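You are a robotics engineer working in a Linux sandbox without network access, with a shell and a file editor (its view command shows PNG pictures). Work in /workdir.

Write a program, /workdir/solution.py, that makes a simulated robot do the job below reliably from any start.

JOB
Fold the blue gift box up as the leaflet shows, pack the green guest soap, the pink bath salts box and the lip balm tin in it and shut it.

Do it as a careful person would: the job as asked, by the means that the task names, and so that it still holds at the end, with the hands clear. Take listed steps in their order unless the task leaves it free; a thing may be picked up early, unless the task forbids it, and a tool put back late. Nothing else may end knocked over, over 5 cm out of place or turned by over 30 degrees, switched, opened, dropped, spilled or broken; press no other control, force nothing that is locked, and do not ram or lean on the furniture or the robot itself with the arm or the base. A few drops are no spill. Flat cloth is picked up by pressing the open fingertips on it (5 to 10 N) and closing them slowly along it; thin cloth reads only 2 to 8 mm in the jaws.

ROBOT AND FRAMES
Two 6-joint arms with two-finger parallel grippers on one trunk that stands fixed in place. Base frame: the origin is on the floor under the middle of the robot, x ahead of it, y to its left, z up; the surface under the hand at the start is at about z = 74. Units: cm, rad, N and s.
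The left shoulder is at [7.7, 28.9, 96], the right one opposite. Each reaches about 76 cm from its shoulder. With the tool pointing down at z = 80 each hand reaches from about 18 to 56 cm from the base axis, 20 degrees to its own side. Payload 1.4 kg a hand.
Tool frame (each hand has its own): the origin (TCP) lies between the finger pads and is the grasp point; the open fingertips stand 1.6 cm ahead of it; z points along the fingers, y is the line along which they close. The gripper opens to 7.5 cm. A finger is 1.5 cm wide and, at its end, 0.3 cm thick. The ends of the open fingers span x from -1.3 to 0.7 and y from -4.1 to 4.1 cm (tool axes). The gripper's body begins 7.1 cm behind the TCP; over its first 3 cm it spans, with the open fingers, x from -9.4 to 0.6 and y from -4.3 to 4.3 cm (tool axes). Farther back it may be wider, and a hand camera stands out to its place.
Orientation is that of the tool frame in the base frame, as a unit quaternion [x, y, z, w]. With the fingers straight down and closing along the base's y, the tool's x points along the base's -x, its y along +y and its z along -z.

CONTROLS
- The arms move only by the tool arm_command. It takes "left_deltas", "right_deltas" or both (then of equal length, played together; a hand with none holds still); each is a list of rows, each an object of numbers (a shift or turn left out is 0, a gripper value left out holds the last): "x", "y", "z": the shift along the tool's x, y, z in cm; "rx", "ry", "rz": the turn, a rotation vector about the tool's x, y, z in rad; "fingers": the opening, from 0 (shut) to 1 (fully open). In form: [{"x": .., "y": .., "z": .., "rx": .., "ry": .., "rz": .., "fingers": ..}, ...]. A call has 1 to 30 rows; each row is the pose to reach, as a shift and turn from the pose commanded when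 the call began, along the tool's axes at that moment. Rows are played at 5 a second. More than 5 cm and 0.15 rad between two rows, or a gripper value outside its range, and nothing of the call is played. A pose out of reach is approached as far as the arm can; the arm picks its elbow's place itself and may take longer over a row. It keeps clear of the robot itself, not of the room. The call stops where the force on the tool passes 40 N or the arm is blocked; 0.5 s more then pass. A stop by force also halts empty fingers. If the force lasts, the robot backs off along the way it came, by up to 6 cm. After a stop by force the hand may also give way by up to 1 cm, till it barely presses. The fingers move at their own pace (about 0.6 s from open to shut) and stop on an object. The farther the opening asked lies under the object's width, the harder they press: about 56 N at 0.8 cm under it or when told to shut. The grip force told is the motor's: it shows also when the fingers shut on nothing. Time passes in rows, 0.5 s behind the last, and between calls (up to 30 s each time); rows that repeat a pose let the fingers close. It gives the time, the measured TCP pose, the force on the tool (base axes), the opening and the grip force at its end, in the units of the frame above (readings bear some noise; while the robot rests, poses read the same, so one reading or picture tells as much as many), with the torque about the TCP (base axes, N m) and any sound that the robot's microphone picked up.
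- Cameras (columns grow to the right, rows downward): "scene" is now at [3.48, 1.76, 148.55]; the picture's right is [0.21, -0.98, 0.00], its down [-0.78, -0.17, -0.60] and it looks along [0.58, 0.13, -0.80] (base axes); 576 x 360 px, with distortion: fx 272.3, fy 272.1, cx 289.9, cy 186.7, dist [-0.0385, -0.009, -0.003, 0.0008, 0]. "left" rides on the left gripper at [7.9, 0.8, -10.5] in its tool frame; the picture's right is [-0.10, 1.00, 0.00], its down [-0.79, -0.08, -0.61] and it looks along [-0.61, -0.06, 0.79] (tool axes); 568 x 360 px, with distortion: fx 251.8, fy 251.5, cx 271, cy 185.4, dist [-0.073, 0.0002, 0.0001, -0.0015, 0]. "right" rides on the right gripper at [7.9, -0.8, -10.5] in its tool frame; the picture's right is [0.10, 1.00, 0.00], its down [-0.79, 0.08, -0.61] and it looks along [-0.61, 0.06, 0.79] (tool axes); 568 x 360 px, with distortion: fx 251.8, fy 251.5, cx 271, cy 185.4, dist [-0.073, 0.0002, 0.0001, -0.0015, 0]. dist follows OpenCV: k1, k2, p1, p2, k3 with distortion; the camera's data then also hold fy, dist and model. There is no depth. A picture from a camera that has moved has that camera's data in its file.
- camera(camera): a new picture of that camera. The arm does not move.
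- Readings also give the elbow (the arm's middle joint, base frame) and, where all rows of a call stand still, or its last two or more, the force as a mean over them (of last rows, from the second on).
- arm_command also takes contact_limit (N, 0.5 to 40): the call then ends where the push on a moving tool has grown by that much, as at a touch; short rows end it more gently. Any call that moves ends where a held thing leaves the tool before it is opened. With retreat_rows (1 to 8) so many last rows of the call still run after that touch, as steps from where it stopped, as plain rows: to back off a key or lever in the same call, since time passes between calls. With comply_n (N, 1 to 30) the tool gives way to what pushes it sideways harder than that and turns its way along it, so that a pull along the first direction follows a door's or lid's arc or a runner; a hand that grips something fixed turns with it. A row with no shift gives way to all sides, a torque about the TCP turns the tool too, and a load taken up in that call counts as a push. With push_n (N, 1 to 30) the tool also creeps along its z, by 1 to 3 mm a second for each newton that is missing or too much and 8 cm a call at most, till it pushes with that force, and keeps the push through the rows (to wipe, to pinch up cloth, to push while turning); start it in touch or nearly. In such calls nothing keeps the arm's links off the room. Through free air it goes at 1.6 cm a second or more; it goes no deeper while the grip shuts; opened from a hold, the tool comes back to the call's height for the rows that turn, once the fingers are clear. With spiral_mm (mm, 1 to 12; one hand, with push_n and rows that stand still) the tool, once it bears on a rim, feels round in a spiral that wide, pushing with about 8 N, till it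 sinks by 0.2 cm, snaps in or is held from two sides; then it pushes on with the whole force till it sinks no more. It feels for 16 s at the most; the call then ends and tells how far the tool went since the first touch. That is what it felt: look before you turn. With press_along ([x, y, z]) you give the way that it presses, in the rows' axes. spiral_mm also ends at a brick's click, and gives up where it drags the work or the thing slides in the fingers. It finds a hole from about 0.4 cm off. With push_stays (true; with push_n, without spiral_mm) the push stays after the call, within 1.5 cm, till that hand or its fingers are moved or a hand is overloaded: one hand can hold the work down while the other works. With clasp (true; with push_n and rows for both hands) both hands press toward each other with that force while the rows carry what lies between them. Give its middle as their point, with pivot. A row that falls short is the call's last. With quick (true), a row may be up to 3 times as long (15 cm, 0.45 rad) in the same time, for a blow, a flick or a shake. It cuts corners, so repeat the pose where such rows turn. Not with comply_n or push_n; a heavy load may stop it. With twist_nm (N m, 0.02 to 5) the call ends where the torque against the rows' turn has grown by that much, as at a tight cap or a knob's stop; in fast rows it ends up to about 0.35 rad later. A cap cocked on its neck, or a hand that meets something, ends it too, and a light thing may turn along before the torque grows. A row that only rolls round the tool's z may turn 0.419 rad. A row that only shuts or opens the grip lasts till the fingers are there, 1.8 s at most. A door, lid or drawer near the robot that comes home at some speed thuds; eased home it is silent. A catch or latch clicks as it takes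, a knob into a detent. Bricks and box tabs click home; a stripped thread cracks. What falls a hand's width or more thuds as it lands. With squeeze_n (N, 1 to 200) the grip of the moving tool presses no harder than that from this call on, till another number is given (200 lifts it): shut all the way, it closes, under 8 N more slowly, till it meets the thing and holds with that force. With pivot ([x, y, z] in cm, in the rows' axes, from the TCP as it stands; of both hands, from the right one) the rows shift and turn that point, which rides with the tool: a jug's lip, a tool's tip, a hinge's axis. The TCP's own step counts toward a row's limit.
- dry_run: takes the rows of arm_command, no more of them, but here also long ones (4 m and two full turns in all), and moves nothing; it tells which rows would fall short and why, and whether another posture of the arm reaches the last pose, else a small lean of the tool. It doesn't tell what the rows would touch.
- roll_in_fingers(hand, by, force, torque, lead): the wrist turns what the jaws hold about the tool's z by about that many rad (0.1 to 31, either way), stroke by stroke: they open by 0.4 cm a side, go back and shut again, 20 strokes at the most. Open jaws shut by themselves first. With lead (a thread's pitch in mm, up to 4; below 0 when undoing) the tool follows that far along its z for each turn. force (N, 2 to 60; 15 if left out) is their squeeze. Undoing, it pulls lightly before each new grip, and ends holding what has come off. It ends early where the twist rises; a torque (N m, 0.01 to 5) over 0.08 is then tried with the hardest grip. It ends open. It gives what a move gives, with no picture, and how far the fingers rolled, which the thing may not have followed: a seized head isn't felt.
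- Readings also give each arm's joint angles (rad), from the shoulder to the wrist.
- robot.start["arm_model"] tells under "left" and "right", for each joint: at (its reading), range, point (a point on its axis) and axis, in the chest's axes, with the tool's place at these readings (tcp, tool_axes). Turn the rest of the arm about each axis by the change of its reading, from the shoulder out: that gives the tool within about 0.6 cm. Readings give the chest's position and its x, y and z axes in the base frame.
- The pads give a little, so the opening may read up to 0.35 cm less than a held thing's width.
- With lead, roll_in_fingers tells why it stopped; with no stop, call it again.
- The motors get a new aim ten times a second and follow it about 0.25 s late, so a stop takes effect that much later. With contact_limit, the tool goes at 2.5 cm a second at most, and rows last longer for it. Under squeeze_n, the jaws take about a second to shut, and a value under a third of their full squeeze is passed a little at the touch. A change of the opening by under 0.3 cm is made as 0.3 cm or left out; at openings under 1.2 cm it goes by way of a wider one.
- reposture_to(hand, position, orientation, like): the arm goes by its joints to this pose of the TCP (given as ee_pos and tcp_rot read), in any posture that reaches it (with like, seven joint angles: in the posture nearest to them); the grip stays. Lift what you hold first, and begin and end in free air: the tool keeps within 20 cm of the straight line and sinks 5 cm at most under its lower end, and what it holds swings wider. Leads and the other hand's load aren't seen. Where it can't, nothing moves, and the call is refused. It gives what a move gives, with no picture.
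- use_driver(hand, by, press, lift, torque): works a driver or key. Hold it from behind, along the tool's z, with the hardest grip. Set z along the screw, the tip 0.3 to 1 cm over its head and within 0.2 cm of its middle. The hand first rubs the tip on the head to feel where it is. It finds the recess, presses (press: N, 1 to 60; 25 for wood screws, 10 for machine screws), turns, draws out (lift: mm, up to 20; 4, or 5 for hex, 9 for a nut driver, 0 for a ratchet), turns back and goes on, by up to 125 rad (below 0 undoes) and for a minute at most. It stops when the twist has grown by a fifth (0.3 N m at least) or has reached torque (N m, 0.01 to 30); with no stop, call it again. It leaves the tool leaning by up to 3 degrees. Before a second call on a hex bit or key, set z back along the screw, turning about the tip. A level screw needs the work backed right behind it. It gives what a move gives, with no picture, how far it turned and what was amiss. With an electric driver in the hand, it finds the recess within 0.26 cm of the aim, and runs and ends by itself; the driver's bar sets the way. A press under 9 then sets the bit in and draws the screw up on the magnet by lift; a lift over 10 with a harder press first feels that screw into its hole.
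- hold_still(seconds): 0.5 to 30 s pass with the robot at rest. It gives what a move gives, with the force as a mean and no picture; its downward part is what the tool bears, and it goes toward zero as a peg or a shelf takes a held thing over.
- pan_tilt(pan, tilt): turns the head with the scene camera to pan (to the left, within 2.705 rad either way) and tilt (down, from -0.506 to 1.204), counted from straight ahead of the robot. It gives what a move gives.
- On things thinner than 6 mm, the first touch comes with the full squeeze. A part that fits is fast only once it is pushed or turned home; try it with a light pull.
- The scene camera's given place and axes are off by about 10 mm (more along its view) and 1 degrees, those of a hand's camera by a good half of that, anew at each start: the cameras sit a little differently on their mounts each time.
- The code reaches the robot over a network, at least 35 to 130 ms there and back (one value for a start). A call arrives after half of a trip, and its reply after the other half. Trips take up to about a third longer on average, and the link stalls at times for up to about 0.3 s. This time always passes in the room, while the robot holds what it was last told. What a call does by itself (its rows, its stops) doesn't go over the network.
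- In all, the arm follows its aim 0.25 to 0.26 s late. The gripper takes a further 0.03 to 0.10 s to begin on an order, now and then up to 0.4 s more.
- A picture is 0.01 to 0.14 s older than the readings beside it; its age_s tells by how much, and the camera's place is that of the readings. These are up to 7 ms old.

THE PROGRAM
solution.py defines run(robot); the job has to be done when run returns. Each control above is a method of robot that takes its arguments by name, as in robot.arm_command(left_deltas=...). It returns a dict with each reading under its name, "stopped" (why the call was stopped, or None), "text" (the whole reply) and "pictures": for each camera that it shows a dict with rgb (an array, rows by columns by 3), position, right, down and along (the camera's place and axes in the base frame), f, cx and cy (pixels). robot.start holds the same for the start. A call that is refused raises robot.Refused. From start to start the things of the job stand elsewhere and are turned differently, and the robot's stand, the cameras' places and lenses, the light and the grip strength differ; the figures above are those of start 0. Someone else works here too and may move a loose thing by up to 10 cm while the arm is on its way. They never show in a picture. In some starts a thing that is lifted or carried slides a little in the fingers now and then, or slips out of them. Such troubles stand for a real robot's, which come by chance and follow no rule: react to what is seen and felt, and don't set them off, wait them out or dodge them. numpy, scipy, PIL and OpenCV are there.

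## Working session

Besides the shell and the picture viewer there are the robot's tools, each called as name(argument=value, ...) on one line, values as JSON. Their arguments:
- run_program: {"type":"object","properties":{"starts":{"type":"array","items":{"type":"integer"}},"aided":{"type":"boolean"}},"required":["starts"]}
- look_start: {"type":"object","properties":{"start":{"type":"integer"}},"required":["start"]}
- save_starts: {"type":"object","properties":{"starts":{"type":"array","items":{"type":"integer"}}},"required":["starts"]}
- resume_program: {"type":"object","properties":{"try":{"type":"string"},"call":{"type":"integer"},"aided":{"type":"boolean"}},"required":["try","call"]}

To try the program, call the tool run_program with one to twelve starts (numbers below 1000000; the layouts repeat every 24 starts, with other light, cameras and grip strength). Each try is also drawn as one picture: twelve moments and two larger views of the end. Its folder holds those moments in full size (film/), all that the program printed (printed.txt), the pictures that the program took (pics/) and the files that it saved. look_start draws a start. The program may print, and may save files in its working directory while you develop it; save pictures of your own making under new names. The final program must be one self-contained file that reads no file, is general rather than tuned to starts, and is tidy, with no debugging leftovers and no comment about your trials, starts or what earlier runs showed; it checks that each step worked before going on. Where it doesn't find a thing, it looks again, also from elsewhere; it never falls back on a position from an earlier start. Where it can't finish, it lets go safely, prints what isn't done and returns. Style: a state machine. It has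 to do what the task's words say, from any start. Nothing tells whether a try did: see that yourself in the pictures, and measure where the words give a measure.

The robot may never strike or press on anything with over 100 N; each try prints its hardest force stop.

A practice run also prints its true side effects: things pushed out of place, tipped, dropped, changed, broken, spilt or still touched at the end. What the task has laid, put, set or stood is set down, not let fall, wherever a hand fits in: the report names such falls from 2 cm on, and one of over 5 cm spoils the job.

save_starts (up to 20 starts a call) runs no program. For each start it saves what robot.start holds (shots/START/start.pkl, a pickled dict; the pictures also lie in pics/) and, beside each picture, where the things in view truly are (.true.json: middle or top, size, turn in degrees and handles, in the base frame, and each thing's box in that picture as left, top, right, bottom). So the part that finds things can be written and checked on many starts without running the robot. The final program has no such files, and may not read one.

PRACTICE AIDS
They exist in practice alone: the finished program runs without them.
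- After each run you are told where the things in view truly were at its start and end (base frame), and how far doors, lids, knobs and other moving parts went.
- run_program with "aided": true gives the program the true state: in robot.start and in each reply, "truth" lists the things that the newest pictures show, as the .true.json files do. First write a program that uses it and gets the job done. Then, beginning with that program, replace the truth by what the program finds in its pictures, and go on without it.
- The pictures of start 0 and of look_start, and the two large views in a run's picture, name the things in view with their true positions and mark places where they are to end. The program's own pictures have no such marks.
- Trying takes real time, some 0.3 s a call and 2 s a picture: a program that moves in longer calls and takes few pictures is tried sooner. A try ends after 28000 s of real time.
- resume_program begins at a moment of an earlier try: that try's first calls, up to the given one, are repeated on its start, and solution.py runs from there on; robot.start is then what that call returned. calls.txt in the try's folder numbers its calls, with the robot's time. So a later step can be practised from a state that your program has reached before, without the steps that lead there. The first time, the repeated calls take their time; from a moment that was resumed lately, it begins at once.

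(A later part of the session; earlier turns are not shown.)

```bash
cd /workdir; sed -n 1,420p solution.py
```

```text
"""Fold the blue gift box, pack the three gifts in it and shut it.

Box frame: X to the right, Y toward the lid, z up from the table, origin in the middle of the box's floor.
Work on a side is written for the right side and mirrored for the left one (side = RIGHT or LEFT).
"""
import re
from collections import Counter, namedtuple
from itertools import product

import cv2
import numpy as np
from scipy.optimize import least_squares
from scipy.spatial.transform import Rotation

TABLE = 74.0
RIGHT, LEFT = 1, -1
HAND = {RIGHT: 'right', LEFT: 'left'}
FULL_GAP = 7.5
EX, EY, EZ = np.eye(3)
TCP = np.zeros(3)


class Failed(Exception):
    """A step did not work."""


def check(good, trouble):
    if not good:
        raise Failed(trouble)


def tried(action, *arguments):
    """Whether the action went through."""
    try:
        action(*arguments)
    except Failed as trouble:
        print(trouble)
        return False
    return True


def vec(*parts):
    return np.array(parts, float)


def unit(degrees):
    return vec(np.cos(np.radians(degrees)), np.sin(np.radians(degrees)))


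def bearing(way):
    return np.degrees(np.arctan2(way[1], way[0]))


def turn(axis, degrees):
    return cv2.Rodrigues(np.radians(degrees) * np.asarray(axis, float))[0]


def spin_between(first, second):
    """The rotation vector from one set of axes to another, in the first one's axes."""
    return Rotation.from_matrix(first.T @ second).as_rotvec()


def nudged(place, axes, change):
    """A pose shifted (cm) and turned (degrees) along its own axes."""
    return place + axes @ change[:3], axes @ turn(change[3:], 1)


def wrap(degrees):
    return (degrees + 180) % 360 - 180


# ---------------------------------------------------------------- arms

JOINT_LOW = vec(-2.583, -1.536, 0.45, -1.536, 0.035, -2.059)
JOINT_HIGH = vec(3.019, 2.059, 3.054, 1.536, 3.107, 2.059)
JOINT_STIFFNESS = vec(80, 80, 80, 10, 10, 10)
JOINT_DRAG = vec(3, 7, 5, 4, 4, 4) / 1000  # rad that friction keeps a joint behind its command
UPPER_ARM, FOREARM, FOREARM_RISE, WRIST, HAND_LENGTH, HAND_OFFSET = 26.4, 24.5, 6.0, 7.4, 16.63, 4.4
LONGEST_SPAN = 51.25
MOST_GIVE = 14.0  # an arm that trails its command much farther counts as blocked
SHOULDER = {'left': vec(6, 30, 96), 'right': vec(6, -30, 96)}
Aim = namedtuple('Aim', 'place axes gap')


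def solve_arm(hand, place, axes):
    """The joint angles that come nearest to this pose of the TCP, and by how much the arm is too short for it."""
    s = 1 if hand == 'left' else -1
    wrist = place - HAND_LENGTH * axes[:, 2] - HAND_OFFSET * axes[:, 0] - SHOULDER[hand]
    swing = np.arctan2(wrist[1], wrist[0])
    local = turn(EZ, -np.degrees(swing)) @ axes
    yaw, pitch = np.arcsin(np.clip(local[1, 2], -1, 1)), np.arctan2(-local[2, 2], local[0, 2])
    out, up = np.hypot(*wrist[:2]) - 2 - WRIST * np.cos(pitch), wrist[2] + WRIST * np.sin(pitch)
    lower, slope, lack = np.hypot(FOREARM, FOREARM_RISE), np.arctan2(up, out), np.hypot(out, up) - LONGEST_SPAN
    span = LONGEST_SPAN + min(lack, 0)
    first = slope + np.arccos((UPPER_ARM ** 2 + span ** 2 - lower ** 2) / (2 * UPPER_ARM * span))
    second = np.arctan2(span * np.sin(slope) - UPPER_ARM * np.sin(first), span * np.cos(slope) - UPPER_ARM * np.cos(first))
    second -= np.arctan2(FOREARM_RISE, FOREARM)
    rest = (turn(EY, np.degrees(pitch)) @ turn(EZ, np.degrees(yaw))).T @ local
    roll = np.arctan2(rest[2, 1], rest[1, 1])
    return vec(-s * swing, np.pi / 2 - first, first - second, pitch + second, np.pi / 2 + s * yaw, -s * roll), lack


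def joints_for(hand, place, axes):
    return solve_arm(hand, place, axes)[0]


def arm_shape(hand, q):
    """The TCP's place and axes at these joint angles, and each joint's place and axis."""
    s = 1 if hand == 'left' else -1
    plane, root = turn(EZ, np.degrees(-s * q[0])), SHOULDER[hand]
    first, second = np.pi / 2 - q[1], np.pi / 2 - q[1] - q[2]
    pitch = q[3] - second

    def along(slope):
        return plane @ vec(np.cos(slope), 0, np.sin(slope))

    shoulder = root + 2 * along(0)
    elbow = shoulder + UPPER_ARM * along(first)
    knuckle = elbow + FOREARM * along(second) + FOREARM_RISE * along(second + np.pi / 2)
    wrist = knuckle + WRIST * along(-pitch)
    pitched = plane @ turn(EY, np.degrees(pitch))
    yawed = pitched @ turn(EZ, np.degrees(s * (q[4] - np.pi / 2)))
    axes = yawed @ turn(EX, np.degrees(-s * q[5])) @ turn(EY, 90)
    place = wrist + HAND_LENGTH * axes[:, 2] + HAND_OFFSET * axes[:, 0]
    spins = [-s * EZ, plane[:, 1], plane[:, 1], plane[:, 1], s * pitched[:, 2], -s * yawed[:, 0]]
    return place, axes, np.array([root, shoulder, elbow, knuckle, wrist, wrist]), np.array(spins)


def within_reach(hand, place, axes, spare=1.0):
    """Whether the arm gets to this pose with `spare` cm to go and no joint at its end."""
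    q, lack = solve_arm(hand, place, axes)
    return lack < -spare and min((q - JOINT_LOW).min(), (JOINT_HIGH - q).min()) > .06


def under_load(hand, place, axes, force, at):
    """The pose to command so that the soft arm rests at this pose while its point `at` pushes with `force`, or with
    less where the arm would give way too far."""
    if not np.any(force):
        return place, axes
    q = joints_for(hand, place, axes)
    _, _, points, spins = arm_shape(hand, q)
    bend = np.cross(spins, (at - points) / 100) @ force / JOINT_STIFFNESS
    give = np.linalg.norm(arm_shape(hand, q + bend)[0] - place)
    return arm_shape(hand, q + bend * min(1, MOST_GIVE / give))[:2]


def attitude(camera, nod=0.0, tilt=0.0):
    """Tool axes with the fingers down and the camera toward this heading; nod swings the fingertips away from the
    camera's side, tilt swings them to the left of that heading."""
    return turn(EZ, camera) @ turn(EX, tilt) @ turn(EY, nod) @ np.diag([1.0, -1, -1])


def between(first, second, part):
    """The aim that lies this part of the way from one aim to another."""
    return Aim(first.place + part * (second.place - first.place),
               first.axes @ turn(spin_between(first.axes, second.axes), np.degrees(part)),
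               first.gap + part * (second.gap - first.gap))


def rows_between(first, second, shift, spin):
    """How many rows of this shift and spin it takes from one aim to another."""
    return max(np.linalg.norm(second.place - first.place) / shift, np.linalg.norm(spin_between(first.axes, second.axes)) / spin)


class Arms:
    """Moves both arms by true poses in the base frame and keeps track of what was last commanded."""

    def __init__(self, robot):
        self.robot, self.last = robot, robot.start
        self.zero = {hand: np.zeros(6) for hand in HAND.values()}  # true joint angles less their readings
        self.aim, self.sent, self.lead = {}, {}, {}
        self.busy = ()  # the hands that moved last
        self.clicks = 0  # heard so far
        for hand in HAND.values():
            self.start_anew(hand, self.gap(hand))

    def start_anew(self, hand, gap):
        """Takes the commanded pose to be the measured one, or to lie as far beyond it as a load bends the arm."""
        force, torque = vec(*self.last[hand + '_wrist_force']), vec(*self.last[hand + '_ft_torque'])
        poses = self.pose(hand), self.reading(hand)
        if np.linalg.norm(force) > 7:
            lever = 100 * np.cross(force, torque) / (force @ force)
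            poses = [under_load(hand, place, axes, -force, place + lever) for place, axes in poses]
        self.aim[hand], self.sent[hand], self.lead[hand] = Aim(*poses[0], gap), poses[1], np.zeros(6)

    def anchor(self, hand):
        """Commands the hand's pose once more, in the base frame. Rows only tell changes, so the error of having taken
        a measured pose for the commanded one would else stay in all of them. For a hand in free air."""
        place, axes = self.sent[hand]
        try:
            self.take(self.robot.reposture_to(hand=hand, position=place.tolist(), like=list(self.last[hand + '_joint angles']),
                                              orientation=Rotation.from_matrix(axes).as_quat().tolist()))
        except self.robot.Refused as refusal:
            print(refusal)

    def reading(self, hand):
        return np.array(self.last[hand + '_ee_pos'], float), Rotation.from_quat(self.last[hand + '_tcp_rot']).as_matrix()

    def pose(self, hand):
        return arm_shape(hand, joints_for(hand, *self.reading(hand)) + self.zero[hand])[:2]

    def gap(self, hand):
        return float(self.last[hand + '_finger_gap'])

    def take(self, reply):
        self.last = reply
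        self.clicks += str(reply.get('heard')).count('click')

    def wait(self, seconds):
        self.take(self.robot.hold_still(seconds=seconds))

    def steps(self, hand, aims, step):
        """The aims with so many poses between them that no row is longer than step."""
        rows, before = [], self.aim[hand]
        for aim in aims:
            count = 1 + int(rows_between(before, aim, min(3.3, step), min(.09, step / 12)))
            rows += [between(before, aim, part) for part in np.arange(1, count + 1) / count]
            before = aim
        return rows

    def move(self, paths, step=4.0, restarts=3, **options):
        """Plays {hand: [aims]} and raises Failed where the moving hands are stopped. It goes on where the stop only
        came from card slipping off a finger, or from the friction in an arm that holds still."""
        rows = {hand: self.steps(hand, aims, step) for hand, aims in paths.items()}
        count, self.busy = max(map(len, rows.values())), tuple(paths)
        for first in range(0, count, 30):
            deltas, before = {}, (dict(self.aim), dict(self.sent), dict(self.lead))
            for hand, aims in rows.items():
                part = [aims[min(i, len(aims) - 1)] for i in range(first, min(count, first + 30))]
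                start = self.sent[hand]
                deltas[hand + '_deltas'] = [self.row(start, self.send(hand, aim), aim.gap) for aim in part]
            try:
                self.take(self.robot.arm_command(**deltas, **options))
            except self.robot.Refused as refusal:
                self.aim, self.sent, self.lead = before
                raise Failed(str(refusal))
            stop, held = self.last['stopped'], {hand: aim for hand, aim in self.aim.items() if hand not in rows}
            for hand in HAND.values():
                if stop or any(key.startswith(hand + ' hand out of reach') for key in self.last):
                    self.start_anew(hand, self.aim[hand].gap)
            if stop:
                check(restarts and ('left the tool' in stop or any(f'({hand} hand)' in stop for hand in held)), stop)
                for hand, aim in held.items():
                    self.press(hand, aim, .9)
                done = first + int(re.search(r'\d+', stop).group())
                return self.move({hand: aims[done:] or aims[-1:] for hand, aims in rows.items()}, step, restarts - 1, **options)

    def press(self, hand, aim, share=1.0):
        """Leans toward an aim that lies beyond what the hand touches; less far, if the arm takes that for a blockage."""
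        start = self.aim[hand]
        check(any(tried(self.move, {hand: [between(start, aim, share * part)]}, 1.2, 0) for part in (1, .75, .55)),
              f'the {hand} hand cannot hold the card down')

    def send(self, hand, aim):
        """Takes the aim as the next one and gives the pose to command: each joint a little ahead, against its friction,
        but within its range, and no farther from the last pose than a row can go."""
        before, q = joints_for(hand, *self.aim[hand][:2]), joints_for(hand, *aim[:2])
        self.lead[hand] = np.clip(self.lead[hand] + 1.5 * (q - before), -JOINT_DRAG, JOINT_DRAG)
        q = np.clip(q + self.lead[hand] - self.zero[hand], JOINT_LOW + .02, JOINT_HIGH - .02)
        last, pose = Aim(*self.sent[hand], aim.gap), Aim(*arm_shape(hand, q)[:2], aim.gap)
        self.aim[hand], self.sent[hand] = aim, between(last, pose, 1 / max(1, rows_between(last, pose, 4.7, .135)))[:2]
        return self.sent[hand]

    @staticmethod
    def row(start, pose, gap):
        values = (*start[1].T @ (pose[0] - start[0]), *spin_between(start[1], pose[1]), np.clip(gap / FULL_GAP, 0, 1))
        return dict(zip(('x', 'y', 'z', 'rx', 'ry', 'rz', 'fingers'), map(float, values)))


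# ---------------------------------------------------------------- the card

CARD = 0.3
Panel = namedtuple('Panel', 'parent hinge axis outline')


def oblong(left, right, front, back):
    return [(left, front), (right, front), (right, back), (left, back)]


def whole(half):
    """The outline whose right half is given."""
    return half + [(-x, y) for x, y in half[::-1]]


def cut_blank():
    ear = [(9.5, 6.2), (14.6, 6.2), (15.0, 6.6), (15.0, 10.35), (12.6, 11.72), (9.5, 11.9)]
    wing = [(8.68, 12.45), (9.6, 12.6), (11.15, 13.5), (12.7, 15.2), (14.13, 17.3), (14.13, 21.1), (8.68, 23.0)]
    panels = {'floor': Panel(None, None, None, oblong(-9.83, 9.83, -5.9, 5.9)),
              'front': Panel('floor', (0, -5.9), -EX, oblong(-9.5, 9.5, -12.17, -5.9)),
              'back': Panel('floor', (0, 5.9), EX, oblong(-9.5, 9.5, 5.9, 12.19)),
              'lid': Panel('back', (0, 12.19), EX, oblong(-8.68, 8.68, 12.19, 23.68)),
              'tuck': Panel('lid', (0, 23.68), EX, whole([(8.3, 23.68), (8.25, 27.3), (7.9, 28.4), (7.1, 29.15), (6.1, 29.42)]))}
    for side, name in HAND.items():
        for part, parent, hinge, outline in (
                ('front ear', 'front', 9.5, [(x, -y) for x, y in ear]),
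                ('back ear', 'back', 9.5, ear),
                ('outer wall', 'floor', 9.83, oblong(9.83, 16.13, -6, 6)),
                ('wall top', name + ' outer wall', 16.13, oblong(16.13, 16.79, -5.6, 5.6)),
                ('inner wall', name + ' wall top', 16.79, [(16.79, -5.6), (22.9, -5.3), (22.9, 5.3), (16.79, 5.6)]),
                ('wing', 'lid', 8.68, wing)):
            panels[f'{name} {part}'] = Panel(parent, (side * hinge, 0), -side * EY, [(side * x, y) for x, y in outline])
    return panels


PANELS = cut_blank()


def rim(outline, spacing=.5):
    """Points round a panel's upper and lower edge, and the edge's direction at each."""
    points, ways = [], []
    for a, b in zip(np.array(outline), np.roll(outline, -1, 0)):
        count = int(np.linalg.norm(b - a) / spacing) + 1
        for part in (np.arange(count) + .5) / count:
            points += [(*(a + part * (b - a)), z) for z in (0, CARD)]
            ways += 2 * [(*(b - a) / np.linalg.norm(b - a), 0)]
    return np.array(points), np.array(ways)


RIMS = {name: rim(panel.outline) for name, panel in PANELS.items()}


class Box:
    """Where the card lies and how far (degrees) its creases are folded."""

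    def __init__(self, x, y, yaw, folds=()):
        self.x, self.y, self.yaw, self.folds = x, y, yaw, dict(folds)

    @property
    def origin(self):
        return vec(self.x, self.y, TABLE)

    @property
    def axes(self):
        return turn(EZ, self.yaw)

    def point(self, x, y, z=0.0):
        return self.origin + self.axes @ vec(x, y, z)

    def holds(self, place):
        """Whether this place on the table is within the floor."""
        return bool(np.all(np.abs((place - self.origin[:2]) @ self.axes[:2, :2]) < (9, 5.9)))

    def folded(self, folds):
        return Box(self.x, self.y, self.yaw, {**self.folds, **folds})

    def panels(self):
        """Each panel's rotation and shift from the flat blank's own frame into the base frame."""
        placed = {None: (self.axes, self.origin)}
        for name, panel in PANELS.items():
            spin, shift = placed[panel.parent]
            if self.folds.get(name):
                fold, hinge = turn(panel.axis, self.folds[name]), vec(*panel.hinge, CARD / 2)
                spin, shift = spin @ fold, shift + spin @ (hinge - fold @ hinge)
            placed[name] = spin, shift
        return {name: placed[name] for name in PANELS}

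    def rims(self, ahead=0.0):
        """Each panel's rim points in the base frame, moved along their edge by `ahead`."""
        return [(RIMS[name][0] + ahead * RIMS[name][1]) @ spin.T + shift for name, (spin, shift) in self.panels().items()]

    def rim(self, ahead=0.0):
        return np.concatenate(self.rims(ahead))


# ---------------------------------------------------------------- sight

# Colours as log(green / red) and log(blue / green), less those of the lit table.
TONES = {'wood': (0, 0), 'shade': (-.11, -.08), 'grey': (.12, .2), 'card': (.35, .47),
         'soap': (.25, -.1), 'salts': (-.2, .25), 'tin': (.03, -.45)}
GIFT_SIZE = {'tin': (3.4, 3.4), 'soap': (7.2, 5.0), 'salts': (8.2, 5.0)}  # of the coloured patch seen from above
GRID_STEP, GRID_CORNER = .2, vec(14, -54)
GRID = np.stack(np.meshgrid(np.arange(GRID_CORNER[0], 80, GRID_STEP), np.arange(GRID_CORNER[1], 48, GRID_STEP)), -1)
Gift = namedtuple('Gift', 'place heading')


class View:
    """A picture, its camera and its colours."""

    def __init__(self, picture, correction=np.zeros(6)):
        self.given = np.array(picture['position'], float), np.array([picture[k] for k in ('right', 'down', 'along')], float).T
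        self.pose = nudged(*self.given, correction)
        self.focal, self.centre = vec(picture['f'], picture['fy']), vec(picture['cx'], picture['cy'])
        self.dist = np.array(picture['dist'], float)
        rgb = cv2.GaussianBlur(np.asarray(picture['rgb'], np.float32), (0, 0), .6) + 5
        colour = np.dstack([np.diff(np.log(rgb)), rgb.sum(2)])
        table = self.from_above(colour, 0)[::5, 100::5].reshape(-1, 3)
        table = table[(table[:, 0] + table[:, 1] < -.22) & (table[:, 2] > 350)]
        wood = np.median(table, 0) if len(table) > 50 else np.float32([-.15, -.25, 480])
        self.tone, self.light = colour[..., :2] - wood[:2], colour[..., 2] / wood[2]
        self.blue = self.tone.sum(2) / sum(TONES['card'])  # 0 on lit wood, 1 on lit card
        self.bare = self.blue - .2 * self.light + .03  # below 0 on wood, lit or in shade
        _, patch, stats, _ = cv2.connectedComponentsWithStats((self.bare < 0).astype(np.uint8))
        self.bare[(patch > 0) & (stats[patch, cv2.CC_STAT_AREA] < 900)] = 0  # gifts in the box are no wood

    def hide_fingers(self):
        """Leaves out the part of a hand camera's picture that its own shut fingers fill."""
        rows, columns = np.indices(self.blue.shape)
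        fingers = np.abs(columns - self.centre[0]) < .85 * (rows - self.centre[1] + 50)
        self.blue[fingers] = self.bare[fingers] = np.nan

    def pixels(self, points, pose=None):
        place, axes = pose or self.pose
        local = (points - place) @ axes
        x, y = np.moveaxis(local[..., :2] / np.maximum(local[..., 2:], 1), -1, 0)
        k1, k2, p1, p2, k3 = self.dist
        r = np.minimum(x * x + y * y, 2.5)
        gain = 1 + r * (k1 + r * (k2 + r * k3))
        bent = x * gain + 2 * p1 * x * y + p2 * (r + 2 * x * x), y * gain + 2 * p2 * x * y + p1 * (r + 2 * y * y)
        return np.stack(bent, -1) * self.focal + self.centre

    @staticmethod
    def at(image, pixels):
        """The image's values at these pixels (rows by columns by 2); NaN outside the picture."""
        return cv2.remap(image, pixels.astype(np.float32), None, cv2.INTER_LINEAR, borderValue=(np.nan,) * 3)

    def from_above(self, image, height):
        """The image laid on GRID at this height over the table."""
        return self.at(image, self.pixels(np.dstack([GRID, np.full(GRID.shape[:2], TABLE + height)])))

    def coloured(self, name, height):
```

```bash
cd /workdir; sed -n 420,830p solution.py
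```

```text
    def coloured(self, name, height):
        """The cells of GRID that show this colour."""
        apart = np.linalg.norm(self.from_above(self.tone, height)[:, :, None] - np.float32(list(TONES.values())), axis=3)
        return (apart.argmin(2) == list(TONES).index(name)) & np.isfinite(apart[..., 0])

    def paint(self, box, zoom=1):
        """The mask of the pixels that the card would cover."""
        mask = np.zeros(np.multiply(self.blue.shape, zoom), np.uint8)
        for name, (spin, shift) in box.panels().items():
            corners = np.array([(*corner, z) for corner in PANELS[name].outline for z in (0, CARD)])
            points = self.pixels(np.vstack([corners, RIMS[name][0]]) @ spin.T + shift)
            hull = cv2.convexHull(np.round(16 * np.clip((points + .5) * zoom - .5, -2e4, 2e4)).astype(np.int32))
            cv2.fillConvexPoly(mask, hull, 1, shift=4)
        return mask

    def evidence(self):
        """1 where the picture shows card, -1 where it shows wood, else 0."""
        return (self.blue > .62).astype(np.float32) - (self.bare < 0)

    def edges(self, box, reach):
        """For rim points on the card's outline: their index, the nearest pixel within reach where card meets bare
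        wood, and the outline's outward normal there."""
        points = self.pixels(box.rim())
        along = self.pixels(box.rim(.05)) - points
        normals = along[:, ::-1] * (1, -1) / (np.linalg.norm(along, axis=1, keepdims=True) + 1e-9)
        probes = points[:, None] + vec(-2, -.4, .4, 2)[:, None] * normals[:, None]
        free = self.at(self.paint(box, 4).astype(np.float32), (probes + .5) * 4 - .5) < .5
        behind, before = free[:, :2].all(1), free[:, 2:].all(1)
        normals *= np.where(before, 1, -1)[:, None]
        steps = np.arange(-reach - 3, reach + 3.6, .5)
        line = points[:, None] + steps[:, None] * normals[:, None]
        profile = self.at(self.blue, line)
        inner, outer = profile[:, :-13], profile[:, 12:-1]
        here, beyond = profile[:, 6:-7] - (inner + outer) / 2, profile[:, 7:-6] - (inner + outer) / 2
        crossing = (here >= 0) & (beyond < 0) & (inner > .55) & (self.at(self.bare, line)[:, 12:-1] < 0)
        offset = np.where(crossing, steps[6:-7] + .5 * here / np.maximum(here - beyond, 1e-6), np.inf)
        offset = offset[np.arange(len(points)), np.abs(offset).argmin(1)]
        index = np.flatnonzero((behind != before) & np.isfinite(offset))
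        return index, points[index] + offset[index, None] * normals[index], normals[index]

    def fit(self, scene, spread, reaches):
        """Finds the change, of about this spread, for which scene(change) gives the box and the camera's pose that
        suit the picture's edges best. Gives it with the number of edge points that then lie on the outline."""
        change, hits = np.zeros(len(spread)), 0
        for reach in reaches:
            box, self.pose = scene(change)
            index, found, normals = self.edges(box, reach)

            def misses(trial):
                moved, pose = scene(trial)
                apart = ((self.pixels(moved.rim()[index], pose) - found) * normals).sum(1)
                return np.r_[apart / max(.5, reach / 5), np.repeat(trial / spread / 3, 20)]

            result = least_squares(misses, change, loss='cauchy', x_scale=spread, ftol=1e-3, max_nfev=12)
            change, hits = result.x, int((np.abs(result.fun[:len(index)]) < 2).sum())
        self.pose = scene(change)[1]
        return change, hits

    def fit_camera(self, box, reaches):
        """Puts the camera where it must have been to see the box so."""
        start = self.pose
        return self.fit(lambda change: (box, nudged(*start, change)), np.full(6, 3.0), reaches)[1]

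    def fit_box(self, box, reaches=(6, 3, 2)):
        """The box nearby, with its creases about as given, that suits the picture."""
        names, pose = list(box.folds), self.pose

        def scene(change):
            return Box(*vec(box.x, box.y, box.yaw) + change[:3], zip(names, list(box.folds.values()) + change[3:])), pose

        change, hits = self.fit(scene, vec(3, 3, 8, *[4] * len(names)), reaches)
        return scene(change)[0], hits

    def clash(self, box):
        """The share of the pixels under the box that show bare wood."""
        return float((self.bare[self.paint(box) > 0] < 0).mean())

    def find_camera(self, box):
        """Puts a hand's camera where it must have been to see the box so; tells whether that is sure."""
        scores = cv2.matchTemplate(np.pad(self.evidence(), 60), self.paint(box).astype(np.float32), cv2.TM_CCORR)
        across, down = np.degrees((vec(*cv2.minMaxLoc(scores)[3]) - 60) / self.focal)
        self.pose = nudged(*self.pose, vec(0, 0, 0, down, -across, 0))
        return self.fit_camera(box, (20, 10, 5, 2)) > 70 and self.clash(box) < .03

    def search_box(self, box, turns):
        """Tries the box all over the picture with these changes of its yaw and gives the best."""
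        evidence, best = self.evidence(), (-np.inf, box)
        middle = self.pixels(box.origin)
        stretch = np.array([self.pixels(box.origin + way) - middle for way in (EX, EY)]).T
        for change in turns:
            mask = self.paint(Box(box.x, box.y, box.yaw + change, box.folds))
            left, top, width, height = cv2.boundingRect(mask)
            scores = cv2.matchTemplate(evidence, mask[top:top + height, left:left + width].astype(np.float32), cv2.TM_CCORR)
            _, score, _, corner = cv2.minMaxLoc(scores)
            if score > best[0]:
                shift = np.linalg.solve(stretch, vec(*corner) - (left, top))
                best = score, Box(box.x + shift[0], box.y + shift[1], wrap(box.yaw + change), box.folds)
        return best[1]

    def find_box(self, guess, turns):
        """The box near the guess or else anywhere in the picture, or None."""
        box, hits = self.fit_box(guess)
        if hits < 70 or self.clash(box) > .04:
            found, count = self.fit_box(self.search_box(self.search_box(guess, turns), range(-4, 5, 2)))
            if count >= max(70, hits + 20) and self.clash(found) < .05:
                box, hits = found, count
            elif hits < 40:
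                box = guess
        return box if self.clash(box) < .12 and self.evidence()[self.paint(box) > 0].mean() > .05 else None

    def folds_of(self, box, choices):
        """Which of these angles, {crease: angles}, suit the picture best; in doubt, those nearest to the box's own."""
        evidence = self.evidence()

        def score(folds):
            doubt = sum(abs(angle - box.folds.get(name, 0)) for name, angle in folds.items())
            return evidence[self.paint(box.folded(folds)) > 0].sum() - .25 * doubt

        return max((dict(zip(choices, angles)) for angles in product(*choices.values())), key=score)

    def gift(self, name):
        """Where this gift lies and the heading of its length, or None."""
        mask = self.coloured(name, 2.3 if name == 'tin' else 1.6).astype(np.uint8)
        mask = cv2.morphologyEx(cv2.morphologyEx(mask, cv2.MORPH_CLOSE, np.ones((5, 5))), cv2.MORPH_OPEN, np.ones((3, 3)))
        best = 3.0, None
        for contour in cv2.findContours(mask, cv2.RETR_EXTERNAL, cv2.CHAIN_APPROX_SIMPLE)[0]:
            middle, sides, heading = cv2.minAreaRect(contour)
            misfit = np.abs(GRID_STEP * np.sort(sides)[::-1] - GIFT_SIZE[name]).sum()
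            if misfit < best[0]:
                best = misfit, Gift(GRID_CORNER + GRID_STEP * vec(*middle), heading + 90 * (sides[0] < sides[1]))
        return best[1]

    def table_edge(self):
        """The x of the table's front edge."""
        top = (np.abs(self.from_above(self.blue, 0)) < .16) & (self.from_above(self.light, 0) > .8)
        top |= self.from_above(self.blue, 0) > .62
        share = top[(GRID[:, 0, 1] > -22) & (GRID[:, 0, 1] < 26)].mean(0)
        return GRID[0, np.argmax(np.convolve(share, np.ones(15) / 15, 'same') > .5), 0]

    def room(self, edge):
        """For each cell of GRID, how far it is from the tray with the gifts and from the things at the back."""
        light, blue = self.from_above(self.light, .8), self.from_above(self.blue, .8)
        gifts = np.any([self.coloured(name, .8) for name in GIFT_SIZE], axis=0)
        back = GRID[..., 0] > edge + 51
        mask = (((light < .8) & (blue < .15)) | gifts) & (GRID[..., 0] > edge + .5) & ~back
        mask = cv2.morphologyEx(mask.astype(np.uint8), cv2.MORPH_CLOSE, np.ones((5, 5)))
        taken = back.astype(np.uint8)
        for contour in cv2.findContours(cv2.morphologyEx(mask, cv2.MORPH_OPEN, np.ones((7, 7))), cv2.RETR_EXTERNAL,
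                                        cv2.CHAIN_APPROX_SIMPLE)[0]:
            patch = cv2.drawContours(np.zeros_like(taken), [contour], 0, 1, cv2.FILLED)
            if gifts[patch > 0].sum() > 100:
                taken |= patch
        return GRID_STEP * (cv2.distanceTransform(1 - taken, cv2.DIST_L2, 5) - cv2.distanceTransform(taken, cv2.DIST_L2, 5))


def calibrate(sightings):
    """Finds the joints' zero errors from where the hands' cameras truly were, as told by the flat blank.

    A sighting is (hand, joint readings, the camera's given pose in the tool frame, its pose in the box's frame).
    Gives each hand's zero errors and camera correction, and where the blank lies."""
    usual = vec(.8, .6, 1.2, 2.5, 1.5, 1.8, .35, .35, 1, .45, .25, .2)

    def unpack(values):
        return {'left': values[:12], 'right': values[12:24]}, Box(*values[24:])

    def misses(values):
        errors, box = unpack(values)
        rows = [own / usual for own in errors.values()]
        for hand, joints, mount, seen in sightings:
            place, axes = arm_shape(hand, joints + np.radians(errors[hand][:6]))[:2]
            place, axes = nudged(place + axes @ mount[0], axes @ mount[1], errors[hand][6:])
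            rows += [(place - box.point(*seen[0])) / .12, np.degrees(spin_between(axes, box.axes @ seen[1])) / .24]
        return np.concatenate(rows)

    result = least_squares(misses, np.r_[np.zeros(24), 40, 12, -90], loss='soft_l1', f_scale=1.5, ftol=1e-5)
    errors, box = unpack(result.x)
    return {hand: np.radians(own[:6]) for hand, own in errors.items()}, {hand: own[6:] for hand, own in errors.items()}, box


# ---------------------------------------------------------------- where to work

SQUARE = -90.0  # the yaw of a box whose front faces the robot
BLANK_MIDDLE = vec(0, 6, 0)
BLANK_RIM = Box(0, 0, 0).rim()[::4, :2]


def room_at(room, box, points):
    """The least room at these points of the box's frame."""
    cells = (points @ box.axes[:2, :2].T + (box.x, box.y) - GRID_CORNER) / GRID_STEP
    columns, rows = np.clip(np.round(cells).astype(int), 0, np.array(room.shape[::-1]) - 1).T
    return room[rows, columns].min()


def footprint_of(box):
    """The points, in its own frame, that the card covers, and those that the right fingers need beside it."""
    points = Box(0, 0, 0, box.folds).rim()[::4, :2]
    return np.vstack([points, points[(np.abs(points[:, 1]) < 1.5) | (np.abs(points[:, 1] - 8.4) < 1.5)] + (2.1, 0)])


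def best_station(room, footprint, nearest, wish):
    """The free place, no nearer than x = nearest, that is handiest for both arms."""
    places = [Box(x, y, SQUARE) for x in np.arange(nearest, nearest + 8) for y in np.arange(7, 26, .5)]
    return min(places, key=lambda box: np.hypot(box.x - wish[0], box.y - wish[1]) + 20 * max(0, 1.2 - room_at(room, box, footprint)))


def blank_at(middle, yaw):
    return Box(*(middle - (turn(EZ, yaw) @ BLANK_MIDDLE)[:2]), yaw)


def next_stroke(room, edge, box, station):
    """The shift of the blank's middle and its turn that come next on a free way to the station, or None if it is there."""
    here, there = box.point(*BLANK_MIDDLE)[:2], station.point(*BLANK_MIDDLE)[:2]
    spin = wrap(station.yaw - box.yaw)
    if np.hypot(box.x - station.x, box.y - station.y) < 1.1 and abs(spin) < 2.5:
        return None

    def squeeze(start, end, yaw, by):
        count = int(max(np.linalg.norm(end - start), abs(by) / 3)) + 1
        return sum(max(0, min(1.5, spare) - room_at(room, blank_at(start + part * (end - start), yaw + part * by), BLANK_RIM))
                   for part in np.arange(1, count + 1) / count)

    def cost(spot):
        length = np.linalg.norm(spot - here) + np.linalg.norm(there - spot) + .1 * np.linalg.norm(there - spot)
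        return length + 5 * (squeeze(here, spot, box.yaw, 0) + squeeze(spot, spot, box.yaw, spin) + squeeze(spot, there, station.yaw, 0))

    spare = room_at(room, station, BLANK_RIM) - .5
    shift = there - here
    if squeeze(here, there, box.yaw, spin) > 1 and abs(spin) > 6:
        shift = min([here] + [vec(x, y) for x in np.arange(edge + 14, 52, 2.5) for y in np.arange(8, 32, 2)], key=cost) - here
        spin *= np.linalg.norm(shift) < 2.5
    part = min(1, 10 / (np.linalg.norm(shift) + 1e-6), 36 / (abs(spin) + 1e-6))
    return part * shift, part * spin


def press_spot(poses, side, edge):
    """The point of the blank, well inside its rim and over the table in all these poses, for this side's hand."""
    spots = np.concatenate([np.stack(np.meshgrid(np.arange(-x, x + .1), np.arange(near, far + .1)), -1).reshape(-1, 2)
                            for x, near, far in ((20, -3, 3), (12, -9, 9), (6, 9, 26), (11, 17, 20))])
    tracks = np.array([spots @ pose.axes[:2, :2].T + (pose.x, pose.y) for pose in poses])
    middle = poses[len(poses) // 2].point(*BLANK_MIDDLE)[:2]
    apart = np.linalg.norm(tracks[len(poses) // 2] - middle - (-1, -15 * side), axis=1)
    return spots[np.argmin(apart + 100 * (tracks[..., 0].min(0) < edge + 3.5))]


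# ---------------------------------------------------------------- a hand at work


def fingertip(axes, gap, finger):
    """Tool coordinates of the end of a finger's pad; of a nodding hand, its lower corner."""
    return vec(np.clip(-4 * axes[2, 0], -.5, .5), finger * gap / 2, 1.6)


class Worker:
    """One hand at work in the box's frame, mirrored for the left side."""

    def __init__(self, arms, box, hand, side):
        self.arms, self.box, self.hand = arms, box, hand
        self.mirror = np.diag([side, 1.0, 1.0])
        self.flip = np.diag([1.0, side, 1.0])

    @property
    def gap(self):
        return self.arms.gap(self.hand)

    def aim(self, point, axes, gap=0.0, finger=0, force=(0, 0, 0), tip=None, at=None):
        """The aim that puts a fingertip (finger -1, 1, or 0 for the middle) or the tool's point `tip` on the point,
        pushing with the force there or at `at`."""
        frame, origin = self.box.axes @ self.mirror, self.box.origin
        place = origin + frame @ (vec(*point) - axes @ (fingertip(axes, gap, finger) if tip is None else tip))
        loaded = origin + frame @ vec(*(point if at is None else at))
        return Aim(*under_load(self.hand, place, frame @ axes @ self.flip, frame @ vec(*force), loaded), gap)

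    def reaching(self, axes, *points, tip=None, most=22):
        """These axes, nodded so much more that the arm gets to all the points."""
        for extra in range(most + 1):
            nodded = axes @ turn(EY, -extra)
            if all(within_reach(self.hand, *self.aim(point, nodded, tip=tip)[:2]) for point in points):
                break
        return nodded

    def go(self, *aims, step=4.0, **options):
        self.arms.move({self.hand: list(aims)}, step, **options)

    def press(self, aim):
        self.arms.press(self.hand, aim)

    def where(self, gap=0.0, finger=0, tip=None):
        """Where that fingertip or point of the tool is now."""
        frame = self.box.axes @ self.mirror
        place, tool = self.arms.pose(self.hand)
        axes = frame.T @ tool @ self.flip
        return frame.T @ (place - self.box.origin) + axes @ (fingertip(axes, gap, finger) if tip is None else tip)

    def rise(self, height):
        """Straight up till the TCP is that far over the table."""
        gap = self.arms.aim[self.hand].gap
        place, axes = self.arms.pose(self.hand)
        self.go(Aim(place + .5 * EZ, axes, gap), Aim(vec(*place[:2], max(place[2] + .5, TABLE + height)), axes, gap))
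        self.arms.anchor(self.hand)

    def let_go(self, height):
        """Eases off, opens the fingers and rises."""
        place, axes = self.arms.pose(self.hand)
        self.go(Aim(place, axes, self.arms.aim[self.hand].gap))
        self.go(Aim(place, axes, min(FULL_GAP, self.gap + 3)))
        self.rise(height)

    def back_out(self):
        """Gets clear of whatever the fingers are at: eases off, opens them if they pinch, and draws back along them."""
        place, axes = self.arms.pose(self.hand)
        gap = min(FULL_GAP, self.gap + 2) if self.gap > .1 else 0
        self.go(Aim(place, axes, self.arms.aim[self.hand].gap))
        self.go(Aim(place, axes, gap), squeeze_n=200)
        self.go(Aim(place - 5 * axes[:, 2], axes, gap), step=2)
        self.rise(20)

    def is_at(self, point, within, tip=None):
        return np.linalg.norm(self.where(tip=tip) - point) < within

    def stand_by(self):
        """Up and out to the worker's side, where the hand hides nothing of the box."""
        self.rise(12)
        self.go(self.aim((22, 1, 13), attitude(-90, 15, -15)))

    def check_pinch(self, what):
        check(.1 < self.gap < .55, f'the fingers do not hold the {what}')

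    def hold_down(self, point, axes, force):
        x, y = point
        axes = self.reaching(axes, (x, y, .3), (x, y, 8))
        self.go(self.aim((x, y, 11), axes))
        self.arms.anchor(self.hand)
        self.go(self.aim((x, y, 1.5), axes), step=2.5)
        self.go(self.aim((x, y, .3), axes), step=1.2)
        self.press(self.aim((x, y, .3), axes, force=-force * EZ))

    def lift_edge(self, hinge, length, axes, top, push=5.0):
        """Presses a finger pad against the outer edge of a flat side panel and carries the edge up on its arc.
        The finger comes in across its arm's reach: pushed along that, it would dig in or ride up."""
        axes = self.reaching(axes, (hinge[0] + length - 5, hinge[1], 4))
        finger = 1 if axes[0, 1] > 0 else -1
        reach = (self.box.origin - SHOULDER[self.hand]) @ self.box.axes @ self.mirror + (hinge[0] + length, hinge[1], 0)
        slant = max(0, -reach[0] / reach[1])
        y = hinge[1] + .9 * slant

        def aim(place, force=(0, 0)):
            point = hinge[0] + place[0], y + slant * (place[0] - length), place[1]
            return self.aim(point, axes, FULL_GAP, finger, (force[0], slant * force[0], force[1]))

        def place():
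            return self.where(FULL_GAP, finger)[::2] - (hinge[0], 0)

        start = length + 1.3
        self.go(aim((start, 10)))
        self.go(aim((start, 1.4)), step=3)
        self.go(aim((start, .1), (0, -4)), step=.6)
        floor = place()[1]
        self.go(aim((start, floor), (0, -2)), aim((length, floor), (-push, -2)), step=.6)
        for _ in range(4):
            edge = vec(place()[0], floor)
            check(edge[0] > length - 1.3, "the finger missed the card's edge")
            self.go(aim(edge, (-2, -4)), aim(edge, (-push, -3)), aim(edge, (-push, -1.5)), step=.6)
            if abs(place()[0] - edge[0]) < .15:
                break
        pivot = place() - (length, 0)
        check(abs(pivot[0]) < 1.3, "the finger missed the card's edge")
        y, slant, angle, led = self.where(FULL_GAP, finger)[1], 0, 0, 0
        for _ in range(3):
            arc = np.arange(led, led + top - angle + 8, 3)
            self.go(*(aim(pivot + length * unit(a), -push * unit(.8 * a) + unit(a + 90)) for a in arc), step=.7)
            angle, led = bearing(place() - pivot), arc[-1]
            if angle > top - 4:
                break
        self.go(*(aim(pivot + far * unit(a)) for far, a in ((length, angle), (length + 1.5, angle), (length + 1.5, 30))), step=1.5)

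    def fold_over(self, hinge, outward, length, axes, top, push, radius, back, dwell, last=None):
        """Slides the shut fingers under a raised edge, pushes the panel round its hinge to `top` and holds it there."""
        centre, drift = vec(*hinge, CARD / 2), np.zeros(3)

        def way(angle):
            return vec(*unit(angle)[0] * vec(*outward), unit(angle)[1])

        def aim(angle, loaded):
            force = np.interp(angle, (0, 30, 125, 160), (0, .7 * push, push, last or push)) * loaded
            point = centre + np.interp(angle, (8, 50), (length - 1, radius)) * way(angle) - .3 * way(angle + 90)
            return self.aim(point - drift, axes, force=force * way(angle + 90))

        axes = self.reaching(axes, centre + radius * way(top))
        self.go(self.aim(centre + (length + 1.5) * way(0) + max(4, self.where()[2]) * EZ, axes))
        self.go(self.aim(centre + (length + 1.5) * way(0) + 3 * EZ, axes))
        self.go(*(self.aim(centre + far * way(0) + .3 * EZ, axes) for far in (length + 1.5, length - .8)), step=.8)
        for stroke in np.array_split(np.linspace(8, top, (top - 8) // 8 + 1), top // 45):
            self.go(*(aim(a, True) for a in stroke), step=1)
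            at = self.where() - centre
            angle, far = bearing((at @ way(0), at[2])), np.hypot(at @ way(0), at[2])
            check(far < length, 'the fingers slid off the panel')
            drift += .6 * (far - radius) * way(angle) * (stroke[-1] < top)
        self.arms.wait(dwell)
        self.go(*(aim(a, False) for a in np.linspace(top, back, 7)), step=1.5)


# ---------------------------------------------------------------- the job

PARKED = {'left': Aim(vec(24, 40, 98), attitude(180), 0), 'right': Aim(vec(24, -34, 98), attitude(180), 0)}
# The hand's attitude (camera heading, nod, tilt) and the camera's distance for the looks that calibrate an arm.
CALIBRATION_LOOKS = ((-125, 5, -28, 30), (-90, 18, -25, 29), (-85, -8, -8, 29), (-55, 22, 8, 31), (-35, -10, -22, 29),
                     (-5, 24, -18, 32), (5, -8, 5, 30), (30, 12, 22, 30))
HEAD = .2, 1.1  # pan and tilt
GIFT_WIDTH = {'soap': 4.5, 'salts': 4.0, 'tin': 4.25}
SLOTS = (-5.1, -14), (0, 0), (5.1, 14)  # X of a gift's place, and the hand's tilt that keeps it off the wall there
# On the tuck flap's way in: the lid's and the flap's angle, the push back and down, and the play between the fingers.
```

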